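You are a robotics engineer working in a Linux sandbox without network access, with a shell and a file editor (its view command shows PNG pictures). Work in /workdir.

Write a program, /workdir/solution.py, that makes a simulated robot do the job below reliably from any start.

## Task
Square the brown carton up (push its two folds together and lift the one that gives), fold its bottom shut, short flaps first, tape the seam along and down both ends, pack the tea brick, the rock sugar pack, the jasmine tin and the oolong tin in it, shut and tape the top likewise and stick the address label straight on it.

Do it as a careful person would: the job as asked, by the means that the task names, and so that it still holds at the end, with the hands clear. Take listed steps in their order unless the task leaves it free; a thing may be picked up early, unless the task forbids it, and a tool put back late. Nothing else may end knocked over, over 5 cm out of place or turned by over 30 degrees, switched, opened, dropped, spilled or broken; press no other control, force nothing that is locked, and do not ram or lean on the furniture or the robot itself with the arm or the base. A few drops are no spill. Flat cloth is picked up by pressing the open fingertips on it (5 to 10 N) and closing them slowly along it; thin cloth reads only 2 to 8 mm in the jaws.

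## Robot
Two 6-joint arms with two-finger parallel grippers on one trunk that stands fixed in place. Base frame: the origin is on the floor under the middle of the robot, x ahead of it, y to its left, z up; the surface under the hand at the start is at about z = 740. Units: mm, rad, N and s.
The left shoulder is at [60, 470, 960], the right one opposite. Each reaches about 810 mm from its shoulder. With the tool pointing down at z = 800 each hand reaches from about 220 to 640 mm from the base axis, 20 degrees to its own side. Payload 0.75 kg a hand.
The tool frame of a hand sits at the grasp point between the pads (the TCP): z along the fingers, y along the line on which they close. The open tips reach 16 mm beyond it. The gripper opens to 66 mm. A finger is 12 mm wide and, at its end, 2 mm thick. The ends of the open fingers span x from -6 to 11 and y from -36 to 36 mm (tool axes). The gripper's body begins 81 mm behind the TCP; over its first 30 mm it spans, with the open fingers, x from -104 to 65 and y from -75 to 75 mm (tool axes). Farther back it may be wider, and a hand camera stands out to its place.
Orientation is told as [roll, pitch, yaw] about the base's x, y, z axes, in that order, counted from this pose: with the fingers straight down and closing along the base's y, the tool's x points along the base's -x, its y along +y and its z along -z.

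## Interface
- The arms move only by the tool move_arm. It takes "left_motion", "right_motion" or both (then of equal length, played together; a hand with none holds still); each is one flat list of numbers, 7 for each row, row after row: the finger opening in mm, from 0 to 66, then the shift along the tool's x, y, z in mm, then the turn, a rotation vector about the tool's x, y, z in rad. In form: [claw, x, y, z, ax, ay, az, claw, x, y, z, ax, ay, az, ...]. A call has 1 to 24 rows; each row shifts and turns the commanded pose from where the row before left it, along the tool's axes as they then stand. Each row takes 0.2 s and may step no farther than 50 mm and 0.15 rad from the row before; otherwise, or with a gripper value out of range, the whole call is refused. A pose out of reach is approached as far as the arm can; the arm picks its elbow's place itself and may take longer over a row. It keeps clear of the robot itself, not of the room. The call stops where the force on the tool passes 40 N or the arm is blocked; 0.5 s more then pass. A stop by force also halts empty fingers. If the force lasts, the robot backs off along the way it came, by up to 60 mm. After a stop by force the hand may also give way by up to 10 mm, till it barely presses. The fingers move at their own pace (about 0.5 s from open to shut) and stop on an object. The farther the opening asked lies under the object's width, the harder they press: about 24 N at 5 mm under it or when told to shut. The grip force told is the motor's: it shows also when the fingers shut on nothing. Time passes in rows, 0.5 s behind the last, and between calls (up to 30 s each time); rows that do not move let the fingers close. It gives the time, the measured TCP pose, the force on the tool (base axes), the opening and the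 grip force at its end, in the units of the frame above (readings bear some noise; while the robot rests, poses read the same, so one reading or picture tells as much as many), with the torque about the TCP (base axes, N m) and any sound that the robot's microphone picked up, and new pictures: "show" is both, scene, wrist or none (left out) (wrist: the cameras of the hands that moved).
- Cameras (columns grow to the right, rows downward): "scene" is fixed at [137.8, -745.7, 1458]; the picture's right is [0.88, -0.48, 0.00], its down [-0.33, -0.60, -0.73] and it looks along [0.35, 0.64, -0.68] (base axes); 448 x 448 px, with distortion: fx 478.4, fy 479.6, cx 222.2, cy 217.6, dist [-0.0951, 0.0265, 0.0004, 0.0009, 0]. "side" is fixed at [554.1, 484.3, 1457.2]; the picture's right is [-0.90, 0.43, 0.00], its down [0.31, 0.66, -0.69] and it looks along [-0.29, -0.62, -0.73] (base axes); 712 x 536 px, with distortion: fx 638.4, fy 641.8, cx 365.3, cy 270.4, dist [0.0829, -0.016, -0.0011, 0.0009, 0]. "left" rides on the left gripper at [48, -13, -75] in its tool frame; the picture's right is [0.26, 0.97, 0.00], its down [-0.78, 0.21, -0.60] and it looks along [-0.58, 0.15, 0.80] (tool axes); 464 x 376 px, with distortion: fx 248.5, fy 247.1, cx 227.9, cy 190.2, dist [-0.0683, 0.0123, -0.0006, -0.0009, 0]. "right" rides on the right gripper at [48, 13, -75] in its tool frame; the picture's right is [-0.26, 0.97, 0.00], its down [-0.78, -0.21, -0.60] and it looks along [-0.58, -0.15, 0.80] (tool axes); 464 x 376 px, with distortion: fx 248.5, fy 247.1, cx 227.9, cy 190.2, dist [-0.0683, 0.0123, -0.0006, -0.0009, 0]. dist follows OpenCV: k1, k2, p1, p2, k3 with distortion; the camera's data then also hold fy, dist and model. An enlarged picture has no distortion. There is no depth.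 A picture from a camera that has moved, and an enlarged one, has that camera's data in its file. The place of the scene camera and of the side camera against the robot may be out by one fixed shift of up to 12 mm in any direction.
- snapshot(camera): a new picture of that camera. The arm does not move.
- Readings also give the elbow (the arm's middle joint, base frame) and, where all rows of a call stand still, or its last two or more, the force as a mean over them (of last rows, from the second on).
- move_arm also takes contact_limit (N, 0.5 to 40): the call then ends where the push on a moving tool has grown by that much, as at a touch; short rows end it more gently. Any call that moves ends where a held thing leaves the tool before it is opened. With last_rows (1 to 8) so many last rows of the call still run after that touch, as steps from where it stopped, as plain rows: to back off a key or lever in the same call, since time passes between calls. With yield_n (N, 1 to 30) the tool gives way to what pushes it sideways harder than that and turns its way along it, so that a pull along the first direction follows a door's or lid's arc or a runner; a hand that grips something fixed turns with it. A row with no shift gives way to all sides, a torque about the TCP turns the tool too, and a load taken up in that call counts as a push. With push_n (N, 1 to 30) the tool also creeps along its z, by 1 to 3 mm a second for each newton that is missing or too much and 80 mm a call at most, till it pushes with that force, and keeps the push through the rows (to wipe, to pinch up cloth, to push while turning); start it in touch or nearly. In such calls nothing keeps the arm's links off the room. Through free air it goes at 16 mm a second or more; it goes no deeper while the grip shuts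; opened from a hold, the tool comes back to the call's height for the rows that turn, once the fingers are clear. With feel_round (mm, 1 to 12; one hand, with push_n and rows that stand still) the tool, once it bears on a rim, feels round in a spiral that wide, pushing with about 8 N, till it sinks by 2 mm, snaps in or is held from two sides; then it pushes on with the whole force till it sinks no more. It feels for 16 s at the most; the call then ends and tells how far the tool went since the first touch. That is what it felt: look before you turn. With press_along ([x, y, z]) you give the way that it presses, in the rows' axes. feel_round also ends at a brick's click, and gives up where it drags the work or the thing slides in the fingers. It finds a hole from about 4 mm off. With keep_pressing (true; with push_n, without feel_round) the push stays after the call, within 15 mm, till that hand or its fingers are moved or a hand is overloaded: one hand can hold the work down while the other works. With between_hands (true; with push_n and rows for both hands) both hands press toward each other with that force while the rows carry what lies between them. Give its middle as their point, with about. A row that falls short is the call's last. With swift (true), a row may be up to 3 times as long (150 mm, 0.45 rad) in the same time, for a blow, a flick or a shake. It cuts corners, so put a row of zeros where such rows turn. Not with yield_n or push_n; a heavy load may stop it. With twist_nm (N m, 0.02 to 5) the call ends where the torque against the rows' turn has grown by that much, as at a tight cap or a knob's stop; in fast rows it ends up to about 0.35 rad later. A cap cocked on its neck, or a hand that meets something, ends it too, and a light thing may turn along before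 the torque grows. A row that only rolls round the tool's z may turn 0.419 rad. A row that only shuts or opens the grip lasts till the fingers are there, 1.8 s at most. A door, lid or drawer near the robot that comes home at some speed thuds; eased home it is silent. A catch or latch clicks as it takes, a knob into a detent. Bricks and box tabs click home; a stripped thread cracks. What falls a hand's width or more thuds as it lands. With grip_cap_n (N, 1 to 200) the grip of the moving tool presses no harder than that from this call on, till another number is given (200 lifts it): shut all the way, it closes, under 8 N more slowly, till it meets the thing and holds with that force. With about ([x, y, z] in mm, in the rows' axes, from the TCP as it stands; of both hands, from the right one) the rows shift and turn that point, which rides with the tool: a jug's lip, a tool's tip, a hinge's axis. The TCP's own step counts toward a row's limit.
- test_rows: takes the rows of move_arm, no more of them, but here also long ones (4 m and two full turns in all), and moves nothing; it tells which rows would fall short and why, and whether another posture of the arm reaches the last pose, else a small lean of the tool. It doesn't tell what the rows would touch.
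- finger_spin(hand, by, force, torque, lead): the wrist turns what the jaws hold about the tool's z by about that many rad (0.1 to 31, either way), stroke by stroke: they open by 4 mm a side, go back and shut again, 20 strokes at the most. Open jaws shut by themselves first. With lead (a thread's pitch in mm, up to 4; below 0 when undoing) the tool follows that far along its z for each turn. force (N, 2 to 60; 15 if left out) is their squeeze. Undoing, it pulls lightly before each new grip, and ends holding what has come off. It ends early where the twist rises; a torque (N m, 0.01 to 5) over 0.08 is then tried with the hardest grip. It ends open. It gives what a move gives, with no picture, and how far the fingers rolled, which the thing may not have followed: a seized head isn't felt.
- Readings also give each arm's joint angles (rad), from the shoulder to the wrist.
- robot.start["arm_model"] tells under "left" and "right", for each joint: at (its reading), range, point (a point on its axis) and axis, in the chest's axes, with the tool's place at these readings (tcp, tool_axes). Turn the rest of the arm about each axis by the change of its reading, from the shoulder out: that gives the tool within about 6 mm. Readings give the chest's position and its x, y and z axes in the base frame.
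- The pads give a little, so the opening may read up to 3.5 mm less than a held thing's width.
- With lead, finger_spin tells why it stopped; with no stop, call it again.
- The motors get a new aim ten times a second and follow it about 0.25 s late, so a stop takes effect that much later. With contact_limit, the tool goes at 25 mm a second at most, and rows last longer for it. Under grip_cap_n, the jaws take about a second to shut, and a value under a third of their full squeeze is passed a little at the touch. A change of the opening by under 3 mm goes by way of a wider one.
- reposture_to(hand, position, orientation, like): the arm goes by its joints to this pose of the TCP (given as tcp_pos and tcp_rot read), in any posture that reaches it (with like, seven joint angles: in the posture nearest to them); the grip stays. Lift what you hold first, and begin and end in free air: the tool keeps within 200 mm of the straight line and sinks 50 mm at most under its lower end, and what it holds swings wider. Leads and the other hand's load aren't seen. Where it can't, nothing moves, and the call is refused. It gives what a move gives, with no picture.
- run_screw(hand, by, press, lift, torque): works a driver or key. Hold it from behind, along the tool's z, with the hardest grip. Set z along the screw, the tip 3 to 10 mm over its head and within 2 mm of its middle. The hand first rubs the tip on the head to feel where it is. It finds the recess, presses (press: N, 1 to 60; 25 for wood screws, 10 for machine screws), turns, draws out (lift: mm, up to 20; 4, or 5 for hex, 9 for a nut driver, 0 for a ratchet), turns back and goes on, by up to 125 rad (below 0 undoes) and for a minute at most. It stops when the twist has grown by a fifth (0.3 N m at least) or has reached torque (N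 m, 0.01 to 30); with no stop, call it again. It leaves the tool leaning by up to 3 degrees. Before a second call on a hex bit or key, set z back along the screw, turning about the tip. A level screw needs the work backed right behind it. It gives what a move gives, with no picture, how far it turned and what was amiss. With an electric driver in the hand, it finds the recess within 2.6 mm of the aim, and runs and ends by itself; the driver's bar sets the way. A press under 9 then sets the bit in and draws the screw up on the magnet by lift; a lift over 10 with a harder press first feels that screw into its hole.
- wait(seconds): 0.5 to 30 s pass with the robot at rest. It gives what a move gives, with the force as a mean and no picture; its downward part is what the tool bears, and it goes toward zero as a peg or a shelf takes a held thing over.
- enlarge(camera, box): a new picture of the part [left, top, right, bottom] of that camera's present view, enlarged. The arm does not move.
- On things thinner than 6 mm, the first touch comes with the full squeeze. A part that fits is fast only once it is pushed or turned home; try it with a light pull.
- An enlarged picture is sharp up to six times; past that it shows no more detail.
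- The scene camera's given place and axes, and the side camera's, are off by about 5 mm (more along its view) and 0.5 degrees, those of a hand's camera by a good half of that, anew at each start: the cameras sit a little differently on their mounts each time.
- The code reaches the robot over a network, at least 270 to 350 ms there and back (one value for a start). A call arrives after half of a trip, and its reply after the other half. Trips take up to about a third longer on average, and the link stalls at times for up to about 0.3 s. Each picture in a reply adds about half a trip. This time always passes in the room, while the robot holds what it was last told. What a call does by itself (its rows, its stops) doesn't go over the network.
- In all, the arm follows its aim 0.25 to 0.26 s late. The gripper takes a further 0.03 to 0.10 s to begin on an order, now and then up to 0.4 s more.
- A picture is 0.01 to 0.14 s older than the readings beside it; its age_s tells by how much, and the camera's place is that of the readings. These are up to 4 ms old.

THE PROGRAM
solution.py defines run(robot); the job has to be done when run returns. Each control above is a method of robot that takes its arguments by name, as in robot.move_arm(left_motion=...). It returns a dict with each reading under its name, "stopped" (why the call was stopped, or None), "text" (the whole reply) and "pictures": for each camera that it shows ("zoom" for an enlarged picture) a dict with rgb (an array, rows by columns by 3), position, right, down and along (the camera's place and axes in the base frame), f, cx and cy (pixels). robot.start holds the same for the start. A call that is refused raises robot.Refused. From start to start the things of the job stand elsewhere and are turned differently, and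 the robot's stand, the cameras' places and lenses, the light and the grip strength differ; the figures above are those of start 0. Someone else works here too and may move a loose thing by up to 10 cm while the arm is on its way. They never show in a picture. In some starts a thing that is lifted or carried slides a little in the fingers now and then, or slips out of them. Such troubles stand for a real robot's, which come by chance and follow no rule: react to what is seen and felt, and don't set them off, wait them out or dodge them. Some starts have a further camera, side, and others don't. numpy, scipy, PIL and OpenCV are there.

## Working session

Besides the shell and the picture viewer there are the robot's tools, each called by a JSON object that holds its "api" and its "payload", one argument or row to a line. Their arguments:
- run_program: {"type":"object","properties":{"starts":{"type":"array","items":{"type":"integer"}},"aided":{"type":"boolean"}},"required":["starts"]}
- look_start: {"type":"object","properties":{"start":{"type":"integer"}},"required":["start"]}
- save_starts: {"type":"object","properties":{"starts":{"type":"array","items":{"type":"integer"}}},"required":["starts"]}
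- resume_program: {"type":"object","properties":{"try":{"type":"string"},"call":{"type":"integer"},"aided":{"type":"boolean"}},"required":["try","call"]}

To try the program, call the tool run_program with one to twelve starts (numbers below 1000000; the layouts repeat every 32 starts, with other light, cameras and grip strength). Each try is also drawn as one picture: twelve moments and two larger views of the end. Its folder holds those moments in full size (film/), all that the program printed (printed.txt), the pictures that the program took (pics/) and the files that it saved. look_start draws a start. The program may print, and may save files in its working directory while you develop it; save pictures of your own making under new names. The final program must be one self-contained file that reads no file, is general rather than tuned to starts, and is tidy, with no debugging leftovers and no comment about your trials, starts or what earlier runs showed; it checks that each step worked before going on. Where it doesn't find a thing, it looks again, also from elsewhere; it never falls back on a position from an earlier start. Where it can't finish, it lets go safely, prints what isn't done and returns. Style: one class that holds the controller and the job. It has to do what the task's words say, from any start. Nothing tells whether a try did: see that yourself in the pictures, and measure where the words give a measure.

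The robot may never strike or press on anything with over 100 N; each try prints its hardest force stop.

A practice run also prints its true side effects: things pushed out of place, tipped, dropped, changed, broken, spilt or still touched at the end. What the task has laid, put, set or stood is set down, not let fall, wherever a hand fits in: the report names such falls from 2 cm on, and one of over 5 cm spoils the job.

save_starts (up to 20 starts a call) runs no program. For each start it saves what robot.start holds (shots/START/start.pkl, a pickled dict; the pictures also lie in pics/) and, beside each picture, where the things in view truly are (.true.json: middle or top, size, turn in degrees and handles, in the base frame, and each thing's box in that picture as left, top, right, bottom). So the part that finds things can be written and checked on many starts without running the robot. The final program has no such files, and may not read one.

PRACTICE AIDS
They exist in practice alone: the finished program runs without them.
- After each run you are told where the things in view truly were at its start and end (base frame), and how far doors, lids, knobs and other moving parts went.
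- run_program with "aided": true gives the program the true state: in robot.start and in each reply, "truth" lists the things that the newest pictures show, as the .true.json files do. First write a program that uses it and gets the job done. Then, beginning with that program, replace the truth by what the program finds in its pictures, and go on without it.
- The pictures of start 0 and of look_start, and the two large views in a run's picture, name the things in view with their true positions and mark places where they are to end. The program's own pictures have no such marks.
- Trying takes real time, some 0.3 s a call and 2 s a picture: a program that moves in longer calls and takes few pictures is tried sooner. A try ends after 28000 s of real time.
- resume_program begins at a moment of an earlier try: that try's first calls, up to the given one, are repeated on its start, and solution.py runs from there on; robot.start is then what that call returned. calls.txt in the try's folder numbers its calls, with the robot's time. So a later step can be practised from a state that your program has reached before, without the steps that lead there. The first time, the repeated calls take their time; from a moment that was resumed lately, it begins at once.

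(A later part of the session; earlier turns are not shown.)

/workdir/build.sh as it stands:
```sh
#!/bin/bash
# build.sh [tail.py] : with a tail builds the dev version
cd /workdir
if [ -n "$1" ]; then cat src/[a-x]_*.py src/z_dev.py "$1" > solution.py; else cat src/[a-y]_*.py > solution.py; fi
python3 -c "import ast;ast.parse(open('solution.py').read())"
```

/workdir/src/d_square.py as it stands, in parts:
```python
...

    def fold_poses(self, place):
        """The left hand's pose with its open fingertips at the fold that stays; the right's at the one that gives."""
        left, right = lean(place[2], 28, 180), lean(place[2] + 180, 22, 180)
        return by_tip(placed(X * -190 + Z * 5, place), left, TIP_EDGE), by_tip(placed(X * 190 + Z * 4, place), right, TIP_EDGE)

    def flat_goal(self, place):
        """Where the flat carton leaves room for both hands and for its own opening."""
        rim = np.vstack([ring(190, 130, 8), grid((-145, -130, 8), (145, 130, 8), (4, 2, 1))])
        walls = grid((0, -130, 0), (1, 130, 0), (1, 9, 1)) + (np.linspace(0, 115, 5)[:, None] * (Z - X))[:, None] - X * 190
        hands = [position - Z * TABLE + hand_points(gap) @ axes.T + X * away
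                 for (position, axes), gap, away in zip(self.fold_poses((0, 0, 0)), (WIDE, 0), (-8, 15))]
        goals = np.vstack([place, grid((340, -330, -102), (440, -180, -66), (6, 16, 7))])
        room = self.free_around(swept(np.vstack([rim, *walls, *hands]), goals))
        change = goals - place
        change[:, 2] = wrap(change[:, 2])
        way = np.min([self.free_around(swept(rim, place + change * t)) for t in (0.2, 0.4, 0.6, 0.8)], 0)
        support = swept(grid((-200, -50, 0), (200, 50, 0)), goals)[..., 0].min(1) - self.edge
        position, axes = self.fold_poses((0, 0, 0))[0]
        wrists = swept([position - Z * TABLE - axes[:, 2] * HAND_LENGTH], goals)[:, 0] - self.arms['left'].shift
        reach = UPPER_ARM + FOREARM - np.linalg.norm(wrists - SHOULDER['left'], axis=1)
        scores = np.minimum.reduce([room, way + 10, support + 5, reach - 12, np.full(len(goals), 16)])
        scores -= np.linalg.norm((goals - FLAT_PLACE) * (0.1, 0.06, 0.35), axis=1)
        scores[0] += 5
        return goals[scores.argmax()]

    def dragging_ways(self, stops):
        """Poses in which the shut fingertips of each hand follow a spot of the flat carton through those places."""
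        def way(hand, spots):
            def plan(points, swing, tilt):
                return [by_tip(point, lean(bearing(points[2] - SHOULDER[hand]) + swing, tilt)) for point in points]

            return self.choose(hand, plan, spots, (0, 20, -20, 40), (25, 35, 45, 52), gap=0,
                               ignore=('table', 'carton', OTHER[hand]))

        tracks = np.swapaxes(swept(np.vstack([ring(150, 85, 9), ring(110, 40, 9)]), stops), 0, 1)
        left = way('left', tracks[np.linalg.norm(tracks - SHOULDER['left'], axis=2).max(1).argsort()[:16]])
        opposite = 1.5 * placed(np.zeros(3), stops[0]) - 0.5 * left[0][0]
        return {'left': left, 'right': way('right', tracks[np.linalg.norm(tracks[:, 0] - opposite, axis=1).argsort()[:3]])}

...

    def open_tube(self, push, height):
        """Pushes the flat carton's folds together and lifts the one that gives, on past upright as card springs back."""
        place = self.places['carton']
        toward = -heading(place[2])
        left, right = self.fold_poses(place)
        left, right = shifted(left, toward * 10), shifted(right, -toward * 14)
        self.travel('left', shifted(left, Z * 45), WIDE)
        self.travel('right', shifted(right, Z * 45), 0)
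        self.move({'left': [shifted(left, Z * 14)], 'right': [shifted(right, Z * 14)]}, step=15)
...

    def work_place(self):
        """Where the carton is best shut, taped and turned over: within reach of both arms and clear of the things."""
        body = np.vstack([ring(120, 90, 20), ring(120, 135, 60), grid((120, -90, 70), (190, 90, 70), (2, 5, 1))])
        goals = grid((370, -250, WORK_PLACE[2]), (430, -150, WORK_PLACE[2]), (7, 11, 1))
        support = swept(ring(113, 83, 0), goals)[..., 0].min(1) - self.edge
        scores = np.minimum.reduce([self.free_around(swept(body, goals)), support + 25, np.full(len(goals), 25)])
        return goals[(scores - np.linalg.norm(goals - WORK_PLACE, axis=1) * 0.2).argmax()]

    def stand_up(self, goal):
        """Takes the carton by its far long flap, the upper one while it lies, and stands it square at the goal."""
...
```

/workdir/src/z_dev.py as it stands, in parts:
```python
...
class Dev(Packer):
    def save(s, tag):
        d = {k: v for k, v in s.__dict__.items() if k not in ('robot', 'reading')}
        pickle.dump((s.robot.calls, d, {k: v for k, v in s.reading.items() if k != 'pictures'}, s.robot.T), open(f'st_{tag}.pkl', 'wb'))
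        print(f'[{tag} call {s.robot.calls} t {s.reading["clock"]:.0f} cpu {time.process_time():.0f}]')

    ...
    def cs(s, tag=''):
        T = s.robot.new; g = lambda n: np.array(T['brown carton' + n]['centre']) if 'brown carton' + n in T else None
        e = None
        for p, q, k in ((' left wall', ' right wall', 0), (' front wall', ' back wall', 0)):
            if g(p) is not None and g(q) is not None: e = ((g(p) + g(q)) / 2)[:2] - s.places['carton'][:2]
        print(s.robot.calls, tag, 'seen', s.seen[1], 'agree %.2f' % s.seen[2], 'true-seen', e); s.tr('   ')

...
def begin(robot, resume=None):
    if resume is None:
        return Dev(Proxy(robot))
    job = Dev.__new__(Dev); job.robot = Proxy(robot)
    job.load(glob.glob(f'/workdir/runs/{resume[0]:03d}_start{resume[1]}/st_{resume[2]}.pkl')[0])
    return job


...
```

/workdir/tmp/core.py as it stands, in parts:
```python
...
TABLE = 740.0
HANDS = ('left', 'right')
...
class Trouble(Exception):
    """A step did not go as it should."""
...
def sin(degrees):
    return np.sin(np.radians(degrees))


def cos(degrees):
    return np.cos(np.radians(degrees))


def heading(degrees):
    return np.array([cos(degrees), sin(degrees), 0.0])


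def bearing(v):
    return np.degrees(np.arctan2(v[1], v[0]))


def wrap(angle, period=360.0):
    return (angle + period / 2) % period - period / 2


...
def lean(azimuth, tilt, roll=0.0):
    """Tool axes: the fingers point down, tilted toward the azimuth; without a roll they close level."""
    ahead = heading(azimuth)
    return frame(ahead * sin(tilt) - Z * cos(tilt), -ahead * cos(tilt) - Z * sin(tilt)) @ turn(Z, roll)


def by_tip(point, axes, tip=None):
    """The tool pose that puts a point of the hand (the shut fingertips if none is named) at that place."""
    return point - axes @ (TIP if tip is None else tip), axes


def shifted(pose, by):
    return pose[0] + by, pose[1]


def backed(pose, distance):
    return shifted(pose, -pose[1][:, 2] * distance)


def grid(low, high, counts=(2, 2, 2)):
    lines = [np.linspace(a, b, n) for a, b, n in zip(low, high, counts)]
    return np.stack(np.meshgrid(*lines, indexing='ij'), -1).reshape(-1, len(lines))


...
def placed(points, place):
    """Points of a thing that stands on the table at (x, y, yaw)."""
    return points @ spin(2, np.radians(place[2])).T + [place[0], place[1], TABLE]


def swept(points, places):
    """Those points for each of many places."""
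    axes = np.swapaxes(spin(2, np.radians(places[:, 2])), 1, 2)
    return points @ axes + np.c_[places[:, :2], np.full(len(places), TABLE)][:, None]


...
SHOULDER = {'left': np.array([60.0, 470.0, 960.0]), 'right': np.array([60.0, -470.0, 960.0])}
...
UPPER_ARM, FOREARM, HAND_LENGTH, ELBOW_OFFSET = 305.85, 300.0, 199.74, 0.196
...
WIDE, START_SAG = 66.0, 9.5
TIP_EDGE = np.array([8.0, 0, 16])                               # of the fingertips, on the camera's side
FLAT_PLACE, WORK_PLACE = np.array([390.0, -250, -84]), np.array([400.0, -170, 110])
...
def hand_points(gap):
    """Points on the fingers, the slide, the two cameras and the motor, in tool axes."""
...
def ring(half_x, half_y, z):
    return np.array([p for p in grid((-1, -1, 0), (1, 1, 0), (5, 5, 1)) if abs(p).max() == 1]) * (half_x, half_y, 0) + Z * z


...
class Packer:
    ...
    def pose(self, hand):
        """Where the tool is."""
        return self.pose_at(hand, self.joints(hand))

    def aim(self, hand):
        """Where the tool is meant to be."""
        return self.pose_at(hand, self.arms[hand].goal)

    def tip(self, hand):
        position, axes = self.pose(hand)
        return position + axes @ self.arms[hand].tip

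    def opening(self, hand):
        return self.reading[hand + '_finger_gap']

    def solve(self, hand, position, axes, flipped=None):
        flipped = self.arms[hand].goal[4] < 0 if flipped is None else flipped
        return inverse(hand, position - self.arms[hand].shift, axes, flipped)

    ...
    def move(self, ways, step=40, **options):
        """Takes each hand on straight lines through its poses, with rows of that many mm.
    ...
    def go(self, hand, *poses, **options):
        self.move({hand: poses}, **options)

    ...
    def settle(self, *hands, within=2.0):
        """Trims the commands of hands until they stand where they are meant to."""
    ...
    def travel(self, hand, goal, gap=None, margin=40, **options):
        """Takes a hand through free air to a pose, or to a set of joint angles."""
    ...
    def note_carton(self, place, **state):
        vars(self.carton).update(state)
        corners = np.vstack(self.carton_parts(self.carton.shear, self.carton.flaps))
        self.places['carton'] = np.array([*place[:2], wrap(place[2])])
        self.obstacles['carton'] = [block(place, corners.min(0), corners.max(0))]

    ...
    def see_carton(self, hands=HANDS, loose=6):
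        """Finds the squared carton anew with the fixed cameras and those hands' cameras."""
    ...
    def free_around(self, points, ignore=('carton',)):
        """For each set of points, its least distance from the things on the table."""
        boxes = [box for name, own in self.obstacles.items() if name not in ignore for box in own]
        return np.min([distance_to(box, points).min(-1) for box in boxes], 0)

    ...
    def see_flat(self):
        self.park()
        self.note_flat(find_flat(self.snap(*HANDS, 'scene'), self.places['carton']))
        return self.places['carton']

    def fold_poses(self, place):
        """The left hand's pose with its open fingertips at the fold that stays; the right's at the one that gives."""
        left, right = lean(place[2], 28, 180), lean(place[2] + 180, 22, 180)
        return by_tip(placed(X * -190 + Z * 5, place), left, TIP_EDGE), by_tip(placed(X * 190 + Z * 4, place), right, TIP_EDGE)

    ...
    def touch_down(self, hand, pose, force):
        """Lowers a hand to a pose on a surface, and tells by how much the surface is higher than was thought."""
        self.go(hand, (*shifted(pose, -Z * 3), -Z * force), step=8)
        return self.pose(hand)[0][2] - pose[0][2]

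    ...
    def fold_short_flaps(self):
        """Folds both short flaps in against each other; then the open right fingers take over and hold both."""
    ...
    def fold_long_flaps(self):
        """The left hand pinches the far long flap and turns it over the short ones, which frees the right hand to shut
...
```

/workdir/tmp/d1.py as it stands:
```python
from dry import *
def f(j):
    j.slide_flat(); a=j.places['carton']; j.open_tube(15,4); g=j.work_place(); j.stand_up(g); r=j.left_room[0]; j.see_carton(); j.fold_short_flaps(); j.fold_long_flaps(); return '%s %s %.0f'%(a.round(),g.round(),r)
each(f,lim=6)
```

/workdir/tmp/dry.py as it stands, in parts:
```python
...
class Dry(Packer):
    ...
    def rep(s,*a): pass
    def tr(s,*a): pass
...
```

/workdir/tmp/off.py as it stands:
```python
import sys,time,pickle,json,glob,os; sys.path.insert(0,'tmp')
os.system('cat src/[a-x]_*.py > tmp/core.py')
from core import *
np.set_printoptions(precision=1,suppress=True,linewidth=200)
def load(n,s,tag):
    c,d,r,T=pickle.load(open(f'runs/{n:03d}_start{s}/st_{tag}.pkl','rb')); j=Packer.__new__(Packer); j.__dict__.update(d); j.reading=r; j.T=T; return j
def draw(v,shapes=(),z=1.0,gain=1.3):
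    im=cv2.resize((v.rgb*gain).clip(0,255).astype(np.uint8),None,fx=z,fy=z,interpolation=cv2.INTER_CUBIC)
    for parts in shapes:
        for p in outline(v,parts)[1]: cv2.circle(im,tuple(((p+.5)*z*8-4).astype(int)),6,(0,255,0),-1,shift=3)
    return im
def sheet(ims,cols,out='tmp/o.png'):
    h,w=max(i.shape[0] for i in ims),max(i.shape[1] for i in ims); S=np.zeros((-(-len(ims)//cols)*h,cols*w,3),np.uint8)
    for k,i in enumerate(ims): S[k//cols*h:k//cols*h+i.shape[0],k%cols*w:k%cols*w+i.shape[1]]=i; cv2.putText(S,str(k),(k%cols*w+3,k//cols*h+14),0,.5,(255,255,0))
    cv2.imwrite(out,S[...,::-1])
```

```bash
cd /workdir; cat > tmp/run.py <<'E'

def trial(j, mode, heights, push):
    for height in heights:
        place = j.see_flat()
        toward = -heading(place[2])
        left, right = j.fold_poses(place)
        gap = WIDE
        if mode == 'steep':
            left = by_tip(placed(X * -190 + Z * 2.5, place), lean(place[2], 16, 180), TIP_EDGE)
        if mode == 'thin':
            left, gap = by_tip(placed(X * -190 + Z * 2, place), lean(place[2], 30, 90)), 0
        left, right = shifted(left, toward * 10), shifted(right, -toward * 14)
        j.travel('left', shifted(left, Z * 45), gap)
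        j.travel('right', shifted(right, Z * 45), 0)
        j.move({'left': [shifted(left, Z * 14)], 'right': [shifted(right, Z * 14)]}, step=15)
        j.settle(*HANDS, within=2.5)
        j.touch_down('left', left, 6)
        td = j.touch_down('right', right, 12)
        right = shifted(right, Z * (td + height))
        j.go('right', (*right, Z * 0), step=8)
        j.settle('right', within=1)
        z0 = j.pose('right')[0][2] - right[0][2]
        left, right = shifted(left, -toward * 10 - Z * 3), shifted(right, toward * 14)
        j.move({'left': [(*left, -Z * 6), (*left, -Z * 6 - toward * push * 0.8)], 'right': [right, (*right, toward * push)]}, step=5)
        z1 = j.pose('right')[0][2] - right[0][2]
        j.go('right', shifted(right, Z * 16), step=3)
        T = j.robot.T; a = T['brown carton left wall']['now']
        j.robot.wait(seconds=2)
        print(mode, height, 'td %.1f z %.1f %.1f' % (td, z0, z1), 'LW', a, T['brown carton left wall']['now'], 'tilt', T['brown carton']['tilt'], j.reading['right_force'])
        j.move({'left': [(*left, Z * 0), shifted(left, toward * 15), shifted(left, toward * 15 + Z * 70)],
                'right': [(*right, toward * 3), (*shifted(right, -toward * 15), Z * 0), shifted(right, Z * 70 - toward * 15)]}, step=10)
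        j.robot.snapshot(camera='scene')
        if T['brown carton left wall']['now'] > 2.3:
            print('  rest', T['brown carton left wall']['now'])
            p = by_tip(placed(Z * 8 + X * 20, place), lean(bearing(place[:2] - SHOULDER['right'][:2]), 10))
            j.travel('right', shifted(p, Z * 70), 0); j.go('right', (*p, -Z * 5), step=10); j.go('right', (*shifted(p, Z * 70), Z * 0))

@guarded
def run(robot):
    j=begin(robot,(72,20,'slid'))
    for mode in ('old', 'thin'):
        trial(j, mode, (3, 4.5, 6, 7.5), 15)
E
./build.sh tmp/run.py
```

```text
(no output)
```

{"api": "resume_program", "payload": {
  "try": "072_start20",
  "call": 73,
  "aided": true
}}

```text
start 20: the program ran to its end; ended at 249 s after 35 calls; force stops 1, the hardest at 40 N; side effects: none; picture: runs/073_start20/film.png
truly, at the start (base frame, mm): tea brick middle [459.0, 28.0, 753.0], turned 38.0 degrees; brown carton inside top [494.0, -162.0, 823.0], turned -119.0 degrees; rock sugar pack middle [338.0, 165.0, 758.0], turned -128.0 degrees; jasmine tin middle [342.0, -2.0, 760.0], turned -118.0 degrees; oolong tin middle [432.0, 221.0, 760.0], turned 81.0 degrees; address label middle [606.0, 90.0, 815.0], turned -127.0 degrees; brown carton back bottom flap middle [376.0, -279.0, 751.0], turned to 0.0 degrees (shut 90.0, open 0.0); brown carton front bottom flap middle [453.0, -140.0, 742.0], turned to 0.0 degrees (shut 90.0, open 0.0); brown carton left bottom flap middle [471.0, -115.0, 748.0], turned to 0.0 degrees (shut 90.0, open 0.0); brown carton right bottom flap middle [364.0, -308.0, 745.0], turned to -0.0 degrees (shut 90.0, open 0.0); brown carton back wall middle [456.0, -324.0, 751.0], turned to 178.0 degrees (shut 90.0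, open 0.0); brown carton left wall middle [548.0, -157.0, 748.0], turned to 2.0 degrees (shut 90.0, open 0.0); brown carton right wall middle [441.0, -350.0, 745.0], turned to 2.0 degrees (shut 90.0, open 0.0); brown carton back top flap middle [535.0, -368.0, 751.0], turned to 0.0 degrees (shut 90.0, open 0.0); brown carton front top flap middle [613.0, -228.0, 742.0], turned to 0.0 degrees (shut 90.0, open 0.0); brown carton left top flap middle [624.0, -200.0, 748.0], turned to 0.0 degrees (shut 90.0, open 0.0)
truly, at the end (base frame, mm): brown carton middle [456.0, -118.0, 742.0], turned -86.0 degrees; tea brick middle [442.0, 60.0, 753.0], turned 44.0 degrees; brown carton inside top [411.0, -121.0, 823.0], turned -86.0 degrees; rock sugar pack middle [338.0, 165.0, 758.0], turned -128.0 degrees; jasmine tin middle [342.0, 7.0, 760.0], turned -116.0 degrees; oolong tin middle [432.0, 221.0, 760.0], turned 81.0 degrees; address label middle [606.0, 90.0, 815.0], turned -127.0 degrees; brown carton left wall middle [454.0, -88.0, 748.0], turned to 2.0 degrees (shut 90.0, open 0.0); brown carton right wall middle [470.0, -307.0, 745.0], turned to 2.0 degrees (shut 90.0, open 0.0); brown carton left bottom flap middle [366.0, -94.0, 748.0], turned to 0.2 degrees (shut 90.0, open 0.0); brown carton left top flap middle [541.0, -81.0, 748.0], turned to 0.0 degrees (shut 90.0, open 0.0); brown carton back wall middle [468.0, -277.0, 751.0], turned to 178.0 degrees (shut 90.0, open 0.0); brown carton right top flap middle [558.0, -301.0, 745.0], turned to 0.0 degrees (shut 90.0, open 0.0); brown carton right bottom flap middle [383.0, -314.0, 745.0], turned to 0.0 degrees (shut 90.0, open 0.0); brown carton front bottom flap middle [365.0, -125.0, 742.0], turned to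 0.1 degrees (shut 90.0, open 0.0); brown carton front top flap middle [547.0, -111.0, 742.0], turned to 0.1 degrees (shut 90.0, open 0.0)
truly, parts that move: brown carton back bottom flap turns from 90 (shut) to 0 (open) degrees: 0 at the start, 0 to 0 on the way, -0 at the end; brown carton front bottom flap turns from 90 (shut) to 0 (open) degrees: 0 at the start, 0 to 0.1 on the way, 0.1 at the end; brown carton left bottom flap turns from 90 (shut) to 0 (open) degrees: 0 at the start, 0 to 0.4 on the way, 0.2 at the end; brown carton right bottom flap turns from 90 (shut) to 0 (open) degrees: -0 at the start, -0 to -0 on the way, 0 at the end; brown carton back wall turns from 90 (shut) to 0 (open) degrees: 178 at the start, 178 to 178 on the way, 178 at the end; brown carton left wall turns from 90 (shut) to 0 (open) degrees: 2 at the start, 2 to 2 on the way, 2 at the end; brown carton right wall turns from 90 (shut) to 0 (open) degrees: 2 at the start, 2 to 2 on the way, 2 at the end; brown carton back top flap turns from 90 (shut) to 0 (open) degrees: 0 at the start, 0 to 0 on the way, -0 at the end
old 3 td -1.3 z -0.1 -1.3 LW 2.0 2.0 tilt 0 [5.5, 0.0, -2.6]
, (3, 4.5, 6, 7.5), 15)
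    ~~~~~^^^^^^^^^^^^^^^^^^^^^^^^^^^^^^^
  File "solution.py", line 1335, in trial
    j.go('right', (*right, Z * 0), step=8)
    ~~~~^^^^^^^^^^^^^^^^^^^^^^^^^^^^^^^^^^
  File "solution.py", line 681, in go
    self.move({hand: poses}, **options)
    ~~~~~~~~~^^^^^^^^^^^^^^^^^^^^^^^^^^
  File "solution.py", line 678, in move
    self.play(tracks, **options)
    ~~~~~~~~~^^^^^^^^^^^^^^^^^^^
  File "solution.py", line 651, in play
    raise Trouble(f'the arm stopped: {stop}')
<run_path>.Trouble: the arm stopped: stopped in row 4 (left hand): the force on the tool passed its limit at 40 N (the readings are from after the stop); the commanded pose is now the measured one
```

```bash
cd /workdir; ls runs/073_start20 runs/073_start20/film; cat runs/073_start20/printed.txt | head -5; tail -n 40 runs/073_start20/calls.txt | cut -c1-150
```

```text
runs/073_start20:
calls.txt
film
film.png
pics
printed.txt
solution.py

runs/073_start20/film:
00_109s.png
01_122s.png
02_129s.png
03_147s.png
04_155s.png
05_173s.png
06_178s.png
07_194s.png
08_207s.png
09_227s.png
10_229s.png
11_249s.png
old 3 td -1.3 z -0.1 -1.3 LW 2.0 2.0 tilt 0 [5.5, 0.0, -2.6]
, (3, 4.5, 6, 7.5), 15)
    ~~~~~^^^^^^^^^^^^^^^^^^^^^^^^^^^^^^^
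  File "solution.py", line 1335, in trial
    j.go('right', (*right, Z * 0), step=8)
69 173.0 s move_arm
70 176.4 s move_arm
71 176.7 s snapshot
72 177.2 s snapshot
73 177.7 s snapshot
74 179.0 s move_arm
75 180.2 s move_arm
76 180.5 s snapshot
77 181.0 s snapshot
78 181.5 s snapshot
79 187.5 s move_arm
80 188.9 s move_arm
81 194.0 s move_arm
82 195.5 s move_arm
83 196.5 s move_arm
84 197.5 s move_arm
85 198.9 s move_arm
86 200.5 s move_arm
87 202.2 s move_arm
88 203.3 s move_arm
89 206.6 s move_arm
90 208.6 s move_arm
91 211.3 s wait
92 215.0 s move_arm
93 215.3 s snapshot
94 221.1 s move_arm
95 222.4 s move_arm
96 227.5 s move_arm
97 227.8 s snapshot
98 228.2 s snapshot
99 228.7 s snapshot
100 234.7 s move_arm
101 236.1 s move_arm
102 241.2 s move_arm
103 242.6 s move_arm
104 243.6 s move_arm
105 244.6 s move_arm
106 246.0 s move_arm
107 247.6 s move_arm
108 249.2 s move_arm
```

View /workdir/runs/073_start20/film.png

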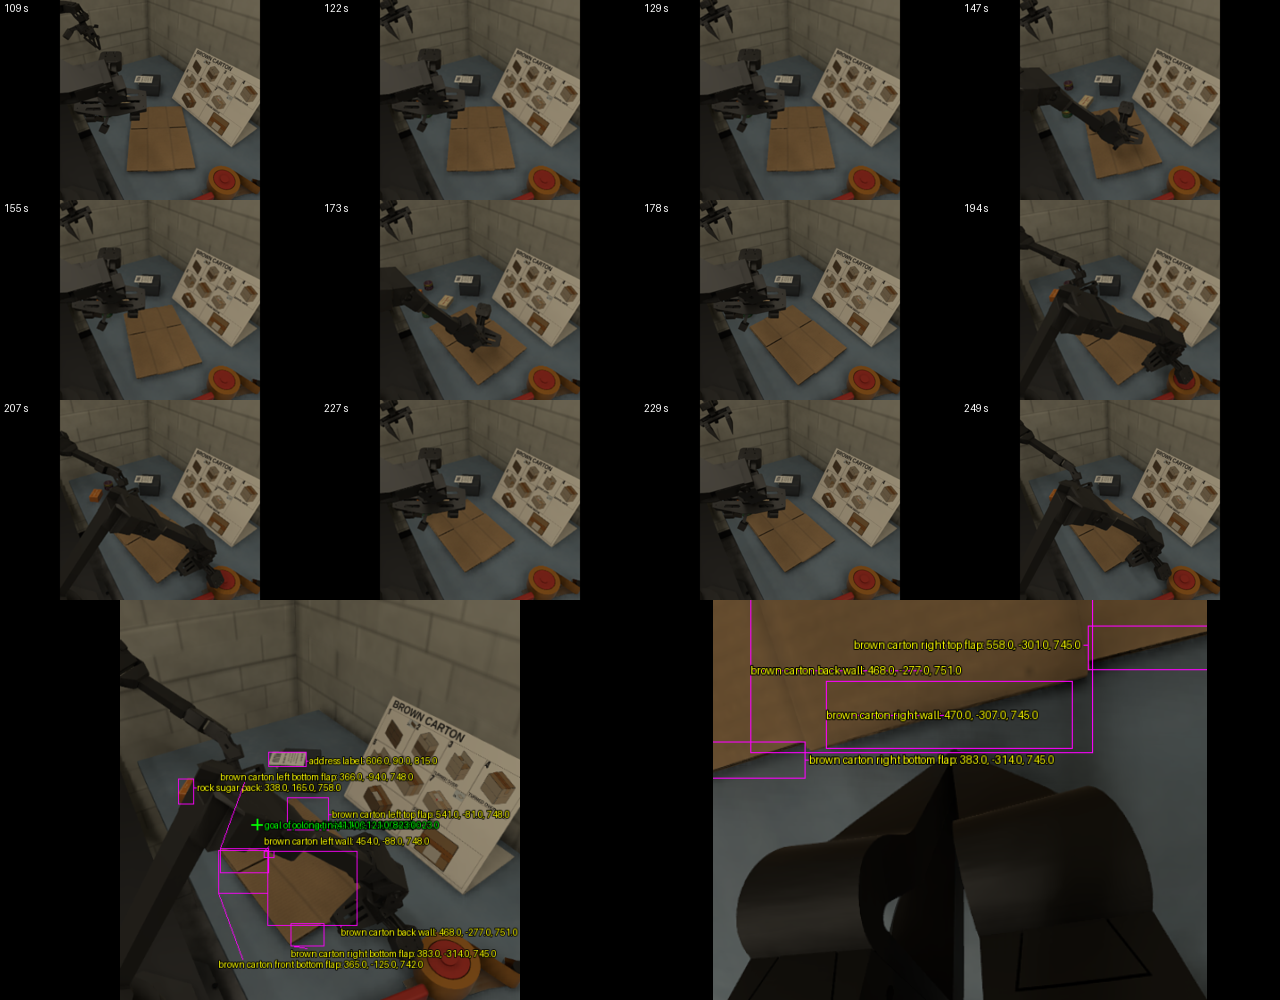

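```bash
cd /workdir; sed -i "s/for mode in ('old', 'thin'):/for mode in ('thin',):/; s/(3, 4.5, 6, 7.5), 15)/(4.5, 6, 7.5, 3), 15)/" tmp/run.py; python3 - <<'E'
s=open('/workdir/tmp/run.py').read()
s=s.replace("j.reading['right_force'])","j.reading['right_force'], 'Llag', j.pose('left')[0]-j.aim('left')[0], place)")
open('/workdir/tmp/run.py','w').write(s)
E
./build.sh tmp/run.py
```

```text
(no output)
```

{"api": "resume_program", "payload": {
  "try": "072_start20",
  "call": 73,
  "aided": true
}}

```text
start 20: the program ran to its end; ended at 336 s after 85 calls; force stops 0; side effects: none; picture: runs/074_start20/film.png
truly, at the start (base frame, mm): tea brick middle [459.0, 28.0, 753.0], turned 38.0 degrees; brown carton inside top [494.0, -162.0, 823.0], turned -119.0 degrees; rock sugar pack middle [338.0, 165.0, 758.0], turned -128.0 degrees; jasmine tin middle [342.0, -2.0, 760.0], turned -118.0 degrees; oolong tin middle [432.0, 221.0, 760.0], turned 81.0 degrees; address label middle [606.0, 90.0, 815.0], turned -127.0 degrees; brown carton back bottom flap middle [376.0, -279.0, 751.0], turned to 0.0 degrees (shut 90.0, open 0.0); brown carton front bottom flap middle [453.0, -140.0, 742.0], turned to 0.0 degrees (shut 90.0, open 0.0); brown carton left bottom flap middle [471.0, -115.0, 748.0], turned to 0.0 degrees (shut 90.0, open 0.0); brown carton right bottom flap middle [364.0, -308.0, 745.0], turned to -0.0 degrees (shut 90.0, open 0.0); brown carton back wall middle [456.0, -324.0, 751.0], turned to 178.0 degrees (shut 90.0, open 0.0); brown carton left wall middle [548.0, -157.0, 748.0], turned to 2.0 degrees (shut 90.0, open 0.0); brown carton right wall middle [441.0, -350.0, 745.0], turned to 2.0 degrees (shut 90.0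, open 0.0); brown carton back top flap middle [535.0, -368.0, 751.0], turned to 0.0 degrees (shut 90.0, open 0.0); brown carton front top flap middle [613.0, -228.0, 742.0], turned to 0.0 degrees (shut 90.0, open 0.0); brown carton left top flap middle [624.0, -200.0, 748.0], turned to 0.0 degrees (shut 90.0, open 0.0)
truly, at the end (base frame, mm): brown carton middle [464.0, -168.0, 742.0], turned -85.0 degrees; tea brick middle [460.0, 29.0, 753.0], turned 38.0 degrees; brown carton inside top [420.0, -172.0, 823.0], turned -85.0 degrees; rock sugar pack middle [338.0, 165.0, 758.0], turned -128.0 degrees; jasmine tin middle [342.0, -2.0, 760.0], turned -118.0 degrees; oolong tin middle [432.0, 221.0, 760.0], turned 81.0 degrees; address label middle [606.0, 90.0, 815.0], turned -127.0 degrees; brown carton left wall middle [462.0, -138.0, 748.0], turned to 2.0 degrees (shut 90.0, open 0.0); brown carton right wall middle [480.0, -358.0, 745.0], turned to 2.0 degrees (shut 90.0, open 0.0); red tape gun middle [514.0, -591.0, 769.0], turned -12.0 degrees; brown carton left bottom flap middle [374.0, -146.0, 748.0], turned to 0.3 degrees (shut 90.0, open 0.0); brown carton left top flap middle [549.0, -131.0, 748.0], turned to 0.0 degrees (shut 90.0, open 0.0); brown carton back wall middle [477.0, -328.0, 751.0], turned to 178.0 degrees (shut 90.0, open 0.0); brown carton right top flap middle [567.0, -351.0, 745.0], turned to -0.0 degrees (shut 90.0, open 0.0); brown carton right bottom flap middle [392.0, -365.0, 745.0], turned to -0.0 degrees (shut 90.0, open 0.0); brown carton front bottom flap middle [373.0, -176.0, 742.0], turned to 0.0 degrees (shut 90.0, open 0.0)
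truly, parts that move: brown carton back bottom flap turns from 90 (shut) to 0 (open) degrees: 0 at the start, 0 to 0 on the way, 0 at the end; brown carton front bottom flap turns from 90 (shut) to 0 (open) degrees: 0 at the start, 0 to 0 on the way, 0 at the end; brown carton left bottom flap turns from 90 (shut) to 0 (open) degrees: 0 at the start, 0 to 0.4 on the way, 0.3 at the end; brown carton right bottom flap turns from 90 (shut) to 0 (open) degrees: -0 at the start, -0 to -0 on the way, -0 at the end; brown carton back wall turns from 90 (shut) to 0 (open) degrees: 178 at the start, 172 to 178 on the way, 178 at the end; brown carton left wall turns from 90 (shut) to 0 (open) degrees: 2 at the start, 2 to 8 on the way, 2 at the end; brown carton right wall turns from 90 (shut) to 0 (open) degrees: 2 at the start, 2 to 8 on the way, 2 at the end; brown carton back top flap turns from 90 (shut) to 0 (open) degrees: 0 at the start, 0 to 0 on the way, 0 at the end
thin 4.5 td -1.0 z -0.3 -3.1 LW 2.0 2.0 tilt 3 [3.5, -14.4, -2.6] Llag [5.1 2.2 3.3] [ 464.3 -263.4  -83.2]
thin 6 td -1.3 z -0.7 -0.9 LW 7.5 7.8 tilt 0 [5.6, -14.1, -2.0] Llag [4.3 5.5 1.4] [ 465.1 -261.5  -83.8]
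thin 7.5 td -0.7 z 0.2 -2.3 LW 7.9 8.0 tilt 0 [3.4, -13.3, -2.0] Llag [5.6 5.1 1. ] [ 465.9 -257.2  -84.4]
thin 3 td -0.5 z 0.3 -1.9 LW 2.0 2.0 tilt 3 [2.6, -12.7, -2.6] Llag [5.7 5.5 1.7] [ 466.6 -252.7  -85. ]
```

```bash
cd /workdir; python3 - <<'E'
s=open('/workdir/src/d_square.py').read()
old=s[s.index("    def fold_poses"):s.index("    def dragging_ways")]
new='''    def fold_poses(self, place):
        """Poses with the shut fingertips at the folds: two of the left hand at the one that stays, with its tips
        turned thin and turned broad, and one of the right hand at the one that gives."""
        stays, gives = placed(X * -190, place), placed(X * 190, place)
        return (by_tip(stays + Z, lean(place[2], 28, 90)), by_tip(stays + Z * 3, lean(place[2], 29, 180)),
                by_tip(gives + Z * 4, lean(place[2] + 180, 22, 180), TIP_EDGE))

    def flat_goal(self, place):
        """Where the flat carton leaves room for both hands and for its own opening."""
        rim = np.vstack([ring(190, 130, 8), grid((-145, -130, 8), (145, 130, 8), (4, 2, 1))])
        walls = [grid((-190 - up, -130, up), (0, 130, 0), (1, 9, 1)) for up in np.linspace(0, 115, 5)]
        poses = self.fold_poses((0, 0, 0))
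        hands = [position - Z * TABLE + hand_points(0) @ axes.T + X * away
                 for (position, axes), away in zip(poses, (-10, -10, 15))]
        goals = np.vstack([place, grid((340, -330, -102), (440, -180, -66), (6, 16, 7))])
        room = self.free_around(swept(np.vstack([rim, *walls, *hands]), goals))
        change = goals - place
        change[:, 2] = wrap(change[:, 2])
        way = np.min([self.free_around(swept(rim, place + change * t)) for t in (0.2, 0.4, 0.6, 0.8)], 0)
        support = swept(grid((-200, -50, 0), (200, 50, 0)), goals)[..., 0].min(1) - self.edge
        wrists = swept([backed(poses[0], HAND_LENGTH)[0] - Z * TABLE], goals)[:, 0] - self.arms['left'].shift
        reach = UPPER_ARM + FOREARM - np.linalg.norm(wrists - SHOULDER['left'], axis=1)
        scores = np.minimum.reduce([room, way + 10, support + 5, reach - 12, np.full(len(goals), 16)])
        scores -= np.linalg.norm((goals - FLAT_PLACE) * (0.1, 0.06, 0.35), axis=1)
        scores[0] += 5
        return goals[scores.argmax()]

'''
s=s.replace(old,new)
old=s[s.index("    def open_tube"):s.index("    def work_place")]
new='''    def open_tube(self, height):
        """Pushes the flat carton's folds together and lifts the one that gives, on past upright as card springs back.

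        The fold only gives if the right fingertips, that high above the table, meet it between its two layers.
        """
        place = self.places['carton']
        toward = -heading(place[2])
        left, broad, right = self.fold_poses(place)
        left, right = shifted(left, toward * 12), shifted(right, -toward * 14)
        self.travel('left', shifted(left, Z * 45), 0)
        self.travel('right', shifted(right, Z * 45), 0)
        self.move({'left': [shifted(left, Z * 14)], 'right': [shifted(right, Z * 14)]}, step=15)
        self.settle(*HANDS, within=2.5)
        if self.touch_down('left', left, 6) > 4:
            raise Trouble('the left fingertips came down on something')
        right = shifted(right, Z * (self.touch_down('right', right, 12) + height))
        self.go('right', (*right, Z * 0), step=8)
        self.settle('right', within=1)
        left, right = shifted(left, -toward * 10 - Z * 3), shifted(right, toward * 14)
        self.move({'left': [(*left, -Z * 6), (*left, -Z * 6 - toward * 12)],
                   'right': [right, (*right, toward * 15)]}, step=5)
        self.rep('push'); self.tr()
        hinge = placed(X * 30 + Z * 3, place) + toward * 4

        def arc(angle, push, down=0.0, radius=160.0):
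            point = hinge + radius * (Z * sin(angle) - toward * cos(angle))
            return *by_tip(point, right[1], TIP_EDGE), toward * push - Z * down

        self.go('right', shifted(right, Z * 22), step=3)
        self.rep('lift'); self.tr()
        self.move({'left': [(*left, -Z * 6 - toward * 3)], 'right': [arc(25, 7)]}, step=5)
        self.go('right', arc(40, 6, 1), step=6)
        self.rep('40'); self.tr()
        if np.dot(self.tip('right') - hinge, -toward) > 140:
            self.move({'left': [(*left, Z * 0), shifted(left, toward * 15), shifted(left, toward * 15 + Z * 70)],
                       'right': [(*right, toward * 3), (*shifted(right, -toward * 15), Z * 0),
                                 shifted(right, Z * 70 - toward * 15)]}, step=10)
            raise Trouble('the fold did not give')
        left = shifted(broad, toward * 8 - Z * 3)
        self.move({'left': [left], 'right': [arc(50, 6, 3)]}, step=16)
        self.go('right', arc(60, 6, 6), arc(72, 6, 11), arc(84, 5, 18), step=8)
        self.rep('84'); self.tr()
        self.move({'left': [(*shifted(left, toward * 8 + Z * 12), Z * 0), shifted(left, toward * 35 + Z * 60),
                            shifted(left, toward * 110 + Z * 150), shifted(left, toward * 170 + Z * 200)],
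                   'right': [arc(87, 4, 19), arc(93, 2, 18), arc(99, 0, 15), arc(105, 0, 12)]}, step=25)
        self.rep('105'); self.tr()
        self.go('right', arc(115, 0, 9), arc(125, 0, 7), arc(134, 0, 7), step=8)
        self.rep('137'); self.tr()
        self.go('right', arc(125, 0, 4), arc(110, 0, 3), arc(98, 0, 2), arc(90, 0, 0, 166), step=6)
        self.go('right', arc(84, 0, 0, 180), arc(78, 0, 0, 215), step=10)
        self.note_carton(np.r_[placed(X * -80, place)[:2], place[2] + 180], lying=True, shear=5, flaps=[0] * 4)

'''
s=s.replace(old,new)
open('/workdir/src/d_square.py','w').write(s)
s=open('/workdir/tmp/run.py').read()
s=s[:s.index('@guarded')].replace("left, right = j.fold_poses(place)","left, _, right = j.fold_poses(place)").replace("gap = WIDE","gap = 0")+'''@guarded
def run(robot):
    j=begin(robot,(72,20,'slid'))
    trial(j, 'new', (9, 10.5), 15)
    j.see_flat(); j.open_tube(7); j.see_carton(); j.cs(); j.save('tube')
    g=j.work_place(); print(g)
    j.stand_up(g); j.see_carton(); j.cs(); j.save('stood')
    j.fold_short_flaps(); j.save('shorts')
    j.fold_long_flaps(); j.save('longs')
'''
open('/workdir/tmp/run.py','w').write(s)
E
sed -i 's/open_tube(15,4)/open_tube(7)/' tmp/d1.py; OMP_NUM_THREADS=1 python3 tmp/d1.py | grep -v '| $'; ./build.sh tmp/run.py
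```

```text
1 !! a pose is out of the left arm's reach @['open_tube', 'move'] | open_tube l jasmine tin 2; open_tube r tape gun -1
26 !! a pose is out of the left arm's reach @['open_tube', 'move'] | slide_flat l tea brick 3
27 !! a pose is out of the left arm's reach @['open_tube', 'move'] | open_tube l jasmine tin 4; open_tube l oolong tin 2; open_tube r tape gun 4
31 !! a pose is out of the left arm's reach @['open_tube', 'move'] | open_tube r tape gun 6
```

{"api": "resume_program", "payload": {
  "try": "072_start20",
  "call": 73,
  "aided": true
}}

```text
start 20: the program ran to its end; ended at 294 s after 63 calls; force stops 0; side effects: parcel right is still touched; parcel back is still touched; parcel left is still touched; picture: runs/075_start20/film.png
truly, at the start (base frame, mm): tea brick middle [459.0, 28.0, 753.0], turned 38.0 degrees; brown carton inside top [494.0, -162.0, 823.0], turned -119.0 degrees; rock sugar pack middle [338.0, 165.0, 758.0], turned -128.0 degrees; jasmine tin middle [342.0, -2.0, 760.0], turned -118.0 degrees; oolong tin middle [432.0, 221.0, 760.0], turned 81.0 degrees; address label middle [606.0, 90.0, 815.0], turned -127.0 degrees; brown carton back bottom flap middle [376.0, -279.0, 751.0], turned to 0.0 degrees (shut 90.0, open 0.0); brown carton front bottom flap middle [453.0, -140.0, 742.0], turned to 0.0 degrees (shut 90.0, open 0.0); brown carton left bottom flap middle [471.0, -115.0, 748.0], turned to 0.0 degrees (shut 90.0, open 0.0); brown carton right bottom flap middle [364.0, -308.0, 745.0], turned to -0.0 degrees (shut 90.0, open 0.0); brown carton back wall middle [456.0, -324.0, 751.0], turned to 178.0 degrees (shut 90.0, open 0.0); brown carton left wall middle [548.0, -157.0,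 748.0], turned to 2.0 degrees (shut 90.0, open 0.0); brown carton right wall middle [441.0, -350.0, 745.0], turned to 2.0 degrees (shut 90.0, open 0.0); brown carton back top flap middle [535.0, -368.0, 751.0], turned to 0.0 degrees (shut 90.0, open 0.0); brown carton front top flap middle [613.0, -228.0, 742.0], turned to 0.0 degrees (shut 90.0, open 0.0); brown carton left top flap middle [624.0, -200.0, 748.0], turned to 0.0 degrees (shut 90.0, open 0.0)
truly, at the end (base frame, mm): brown carton middle [450.0, -209.0, 742.0], turned -78.0 degrees; tea brick middle [459.0, 28.0, 753.0], turned 38.0 degrees; brown carton inside top [406.0, -218.0, 824.0], turned -78.0 degrees; rock sugar pack middle [338.0, 165.0, 758.0], turned -128.0 degrees; jasmine tin middle [342.0, -2.0, 760.0], turned -118.0 degrees; oolong tin middle [432.0, 221.0, 760.0], turned 81.0 degrees; address label middle [606.0, 90.0, 815.0], turned -127.0 degrees; brown carton left wall middle [440.0, -159.0, 798.0], turned to 40.7 degrees (shut 90.0, open 0.0); brown carton right wall middle [484.0, -377.0, 794.0], turned to 40.7 degrees (shut 90.0, open 0.0); brown carton left top flap middle [525.0, -141.0, 798.0], turned to 0.0 degrees (shut 90.0, open 0.0); brown carton left bottom flap middle [354.0, -177.0, 797.0], turned to 0.4 degrees (shut 90.0, open 0.0); brown carton back wall middle [474.0, -327.0, 850.0], turned to 139.3 degrees (shut 90.0, open 0.0); brown carton right top flap middle [570.0, -359.0, 794.0], turned to 0.1 degrees (shut 90.0, open 0.0); brown carton right bottom flap middle [399.0, -395.0, 794.0], turned to 0.0 degrees (shut 90.0, open 0.0); brown carton front top flap middle [539.0, -190.0, 742.0], turned to 0.2 degrees (shut 90.0, open 0.0); brown carton front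 bottom flap middle [360.0, -227.0, 742.0], turned to 0.1 degrees (shut 90.0, open 0.0)
truly, parts that move: brown carton back bottom flap turns from 90 (shut) to 0 (open) degrees: 0 at the start, 0 to 0 on the way, 0 at the end; brown carton front bottom flap turns from 90 (shut) to 0 (open) degrees: 0 at the start, 0 to 0.1 on the way, 0.1 at the end; brown carton left bottom flap turns from 90 (shut) to 0 (open) degrees: 0 at the start, 0 to 0.4 on the way, 0.4 at the end; brown carton right bottom flap turns from 90 (shut) to 0 (open) degrees: -0 at the start, -0 to -0 on the way, 0 at the end; brown carton back wall turns from 90 (shut) to 0 (open) degrees: 178 at the start, 139.3 to 178 on the way, 139.3 at the end; brown carton left wall turns from 90 (shut) to 0 (open) degrees: 2 at the start, 2 to 40.7 on the way, 40.7 at the end; brown carton right wall turns from 90 (shut) to 0 (open) degrees: 2 at the start, 2 to 40.7 on the way, 40.7 at the end; brown carton back top flap turns from 90 (shut) to 0 (open) degrees: 0 at the start, 0 to 0 on the way, 0 at the end
new 9 td -0.5 z 0.2 -1.1 LW 2.0 2.0 tilt 2 [5.5, -14.8, -2.8] Llag [6.4 2.9 3. ] [ 464.3 -263.4  -83.2]
new 10.5 td -1.0 z -0.7 2.5 LW 2.0 2.0 tilt 1 [1.8, -0.6, -3.3] Llag [-22.3 -21.2   6.7] [ 463.9 -266.8  -83.2]
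133 push l F[-4. 16.  2.] lag[4. 4. 3.] g0 r F[  4. -14.   0.] lag[-1.  2.  0.] g0 
     (array([ 450., -207.,  742.]), -78.0, 0) LW=2
134 lift l F[-6. 17. -1.] lag[4. 4. 3.] g0 r F[  7. -12.  -2.] lag[-1.  5. -0.] g0 
     (array([ 450., -207.,  742.]), -78.0, 0) LW=10
136 40 l F[-4.  8. 15.] lag[4. 3. 2.] g0 r F[ 6. -7. -0.] lag[-1. -2.  1.] g0 
     (array([ 450., -209.,  742.]), -78.0, 0) LW=41
Traceback (most recent call last):
  File "solution.py", line 1316, in run
    f(robot)
    ~^^^^^^^
  File "solution.py", line 1362, in run
    j.see_flat(); j.open_tube(7); j.see_carton(); j.cs(); j.save('tube')
                  ~~~~~~~~~~~^^^
  File "solution.py", line 1115, in open_tube
    self.move({'left': [left], 'right': [arc(50, 6, 3)]}, step=16)
    ~~~~~~~~~^^^^^^^^^^^^^^^^^^^^^^^^^^^^^^^^^^^^^^^^^^^^^^^^^^^^^
  File "solution.py", line 672, in move
    raise Trouble(f'a pose is out of the {hand} arm\'s reach')
<run_path>.Trouble: a pose is out of the left arm's reach
```

```bash
cd /workdir; cat > tmp/d2.py <<'E'
from dry import *
j=Dry(7)
for pl in ((380,-250,-90),(340,-260,-84),(400,-220,-78),(380,-200,-96),(380,-200,-66),(464,-263,-78)):
    print(pl,[j.solve('left',*by_tip(placed(X*-190+Z,pl),lean(pl[2],28,r)))[0][3:].round(2).tolist() for r in (90,180,-90)])
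E
python3 tmp/d2.py
```

```text
(380, -250, -90) [[0.47, 0.67, -2.52], [0.47, 0.67, 2.18], [0.46, 0.68, 0.62]]
(340, -260, -84) [[0.39, 0.5, -2.28], [0.4, 0.5, 2.42], [0.4, 0.51, 0.85]]
(400, -220, -78) [[0.41, 0.46, -2.29], [0.42, 0.46, 2.4], [0.42, 0.47, 0.84]]
(380, -200, -96) [[0.57, 0.7, -2.81], [0.58, 0.71, 1.89], [0.57, 0.72, 0.33]]
(380, -200, -66) [[0.06, 0.28, -1.67], [0.08, 0.28, 3.03], [0.08, 0.28, 1.45]]
(464, -263, -78) [[0.31, 0.72, -2.2], [0.31, 0.71, 2.5], [0.31, 0.73, 0.94]]
```

```bash
cd /workdir; sed -i 's/lean(place\[2\], 28, 90)/lean(place[2], 28, -90)/; s/grid((340, -330, -102), (440, -180, -66), (6, 16, 7))/grid((340, -330, -102), (440, -180, -72), (6, 16, 6))/' src/d_square.py; OMP_NUM_THREADS=1 python3 tmp/d1.py | grep -v '| $'; cat > tmp/run.py <<'E'

@guarded
def run(robot):
    j=begin(robot,(72,20,'slid'))
    j.open_tube(6.7); j.see_carton(); j.cs(); j.save('tube')
    g=j.work_place(); print(g)
    j.stand_up(g); j.see_carton(); j.cs(); j.save('stood')
    j.fold_short_flaps(); j.save('shorts')
    j.fold_long_flaps(); j.save('longs')
E
./build.sh tmp/run.py
```

```text
1 [ 380. -240.  -90.] [ 400. -170.  110.] 13 | open_tube l jasmine tin 0; open_tube l oolong tin 1; open_tube r tape gun 3
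3 [ 380. -220.  -96.] [ 410. -170.  110.] 13 | open_tube l jasmine tin 4
5 [ 400. -220.  -84.] [ 400. -170.  110.] 14 | open_tube l jasmine tin 4
6 [ 360. -310.  -84.] [ 400. -170.  110.] 8 | open_tube l jasmine tin 4
13 [ 380. -230.  -96.] [ 400. -170.  110.] 13 | open_tube l jasmine tin 3
14 [ 380. -300.  -90.] [ 420. -210.  110.] 14 | open_tube l jasmine tin 3; travel/fold_long_flaps r base -4
20 [ 400. -280.  -90.] [ 400. -190.  110.] 16 | open_tube l jasmine tin 3
22 [ 360. -230.  -78.] [ 400. -170.  110.] 8 | travel/stand_up r base 6
26 [ 340. -330.  -84.] [ 410. -210.  110.] 10 | slide_flat l tea brick 3; stand_up r base 5
27 [ 406. -256.  -86.] [ 400. -170.  110.] 16 | open_tube l jasmine tin 1; open_tube l oolong tin 1; open_tube r tape gun 4
29 [ 380. -240.  -90.] [ 400. -170.  110.] 13 | open_tube l jasmine tin 3
31 [ 340. -250.  -96.] [ 400. -170.  110.] 8 | open_tube r tape gun 6
```

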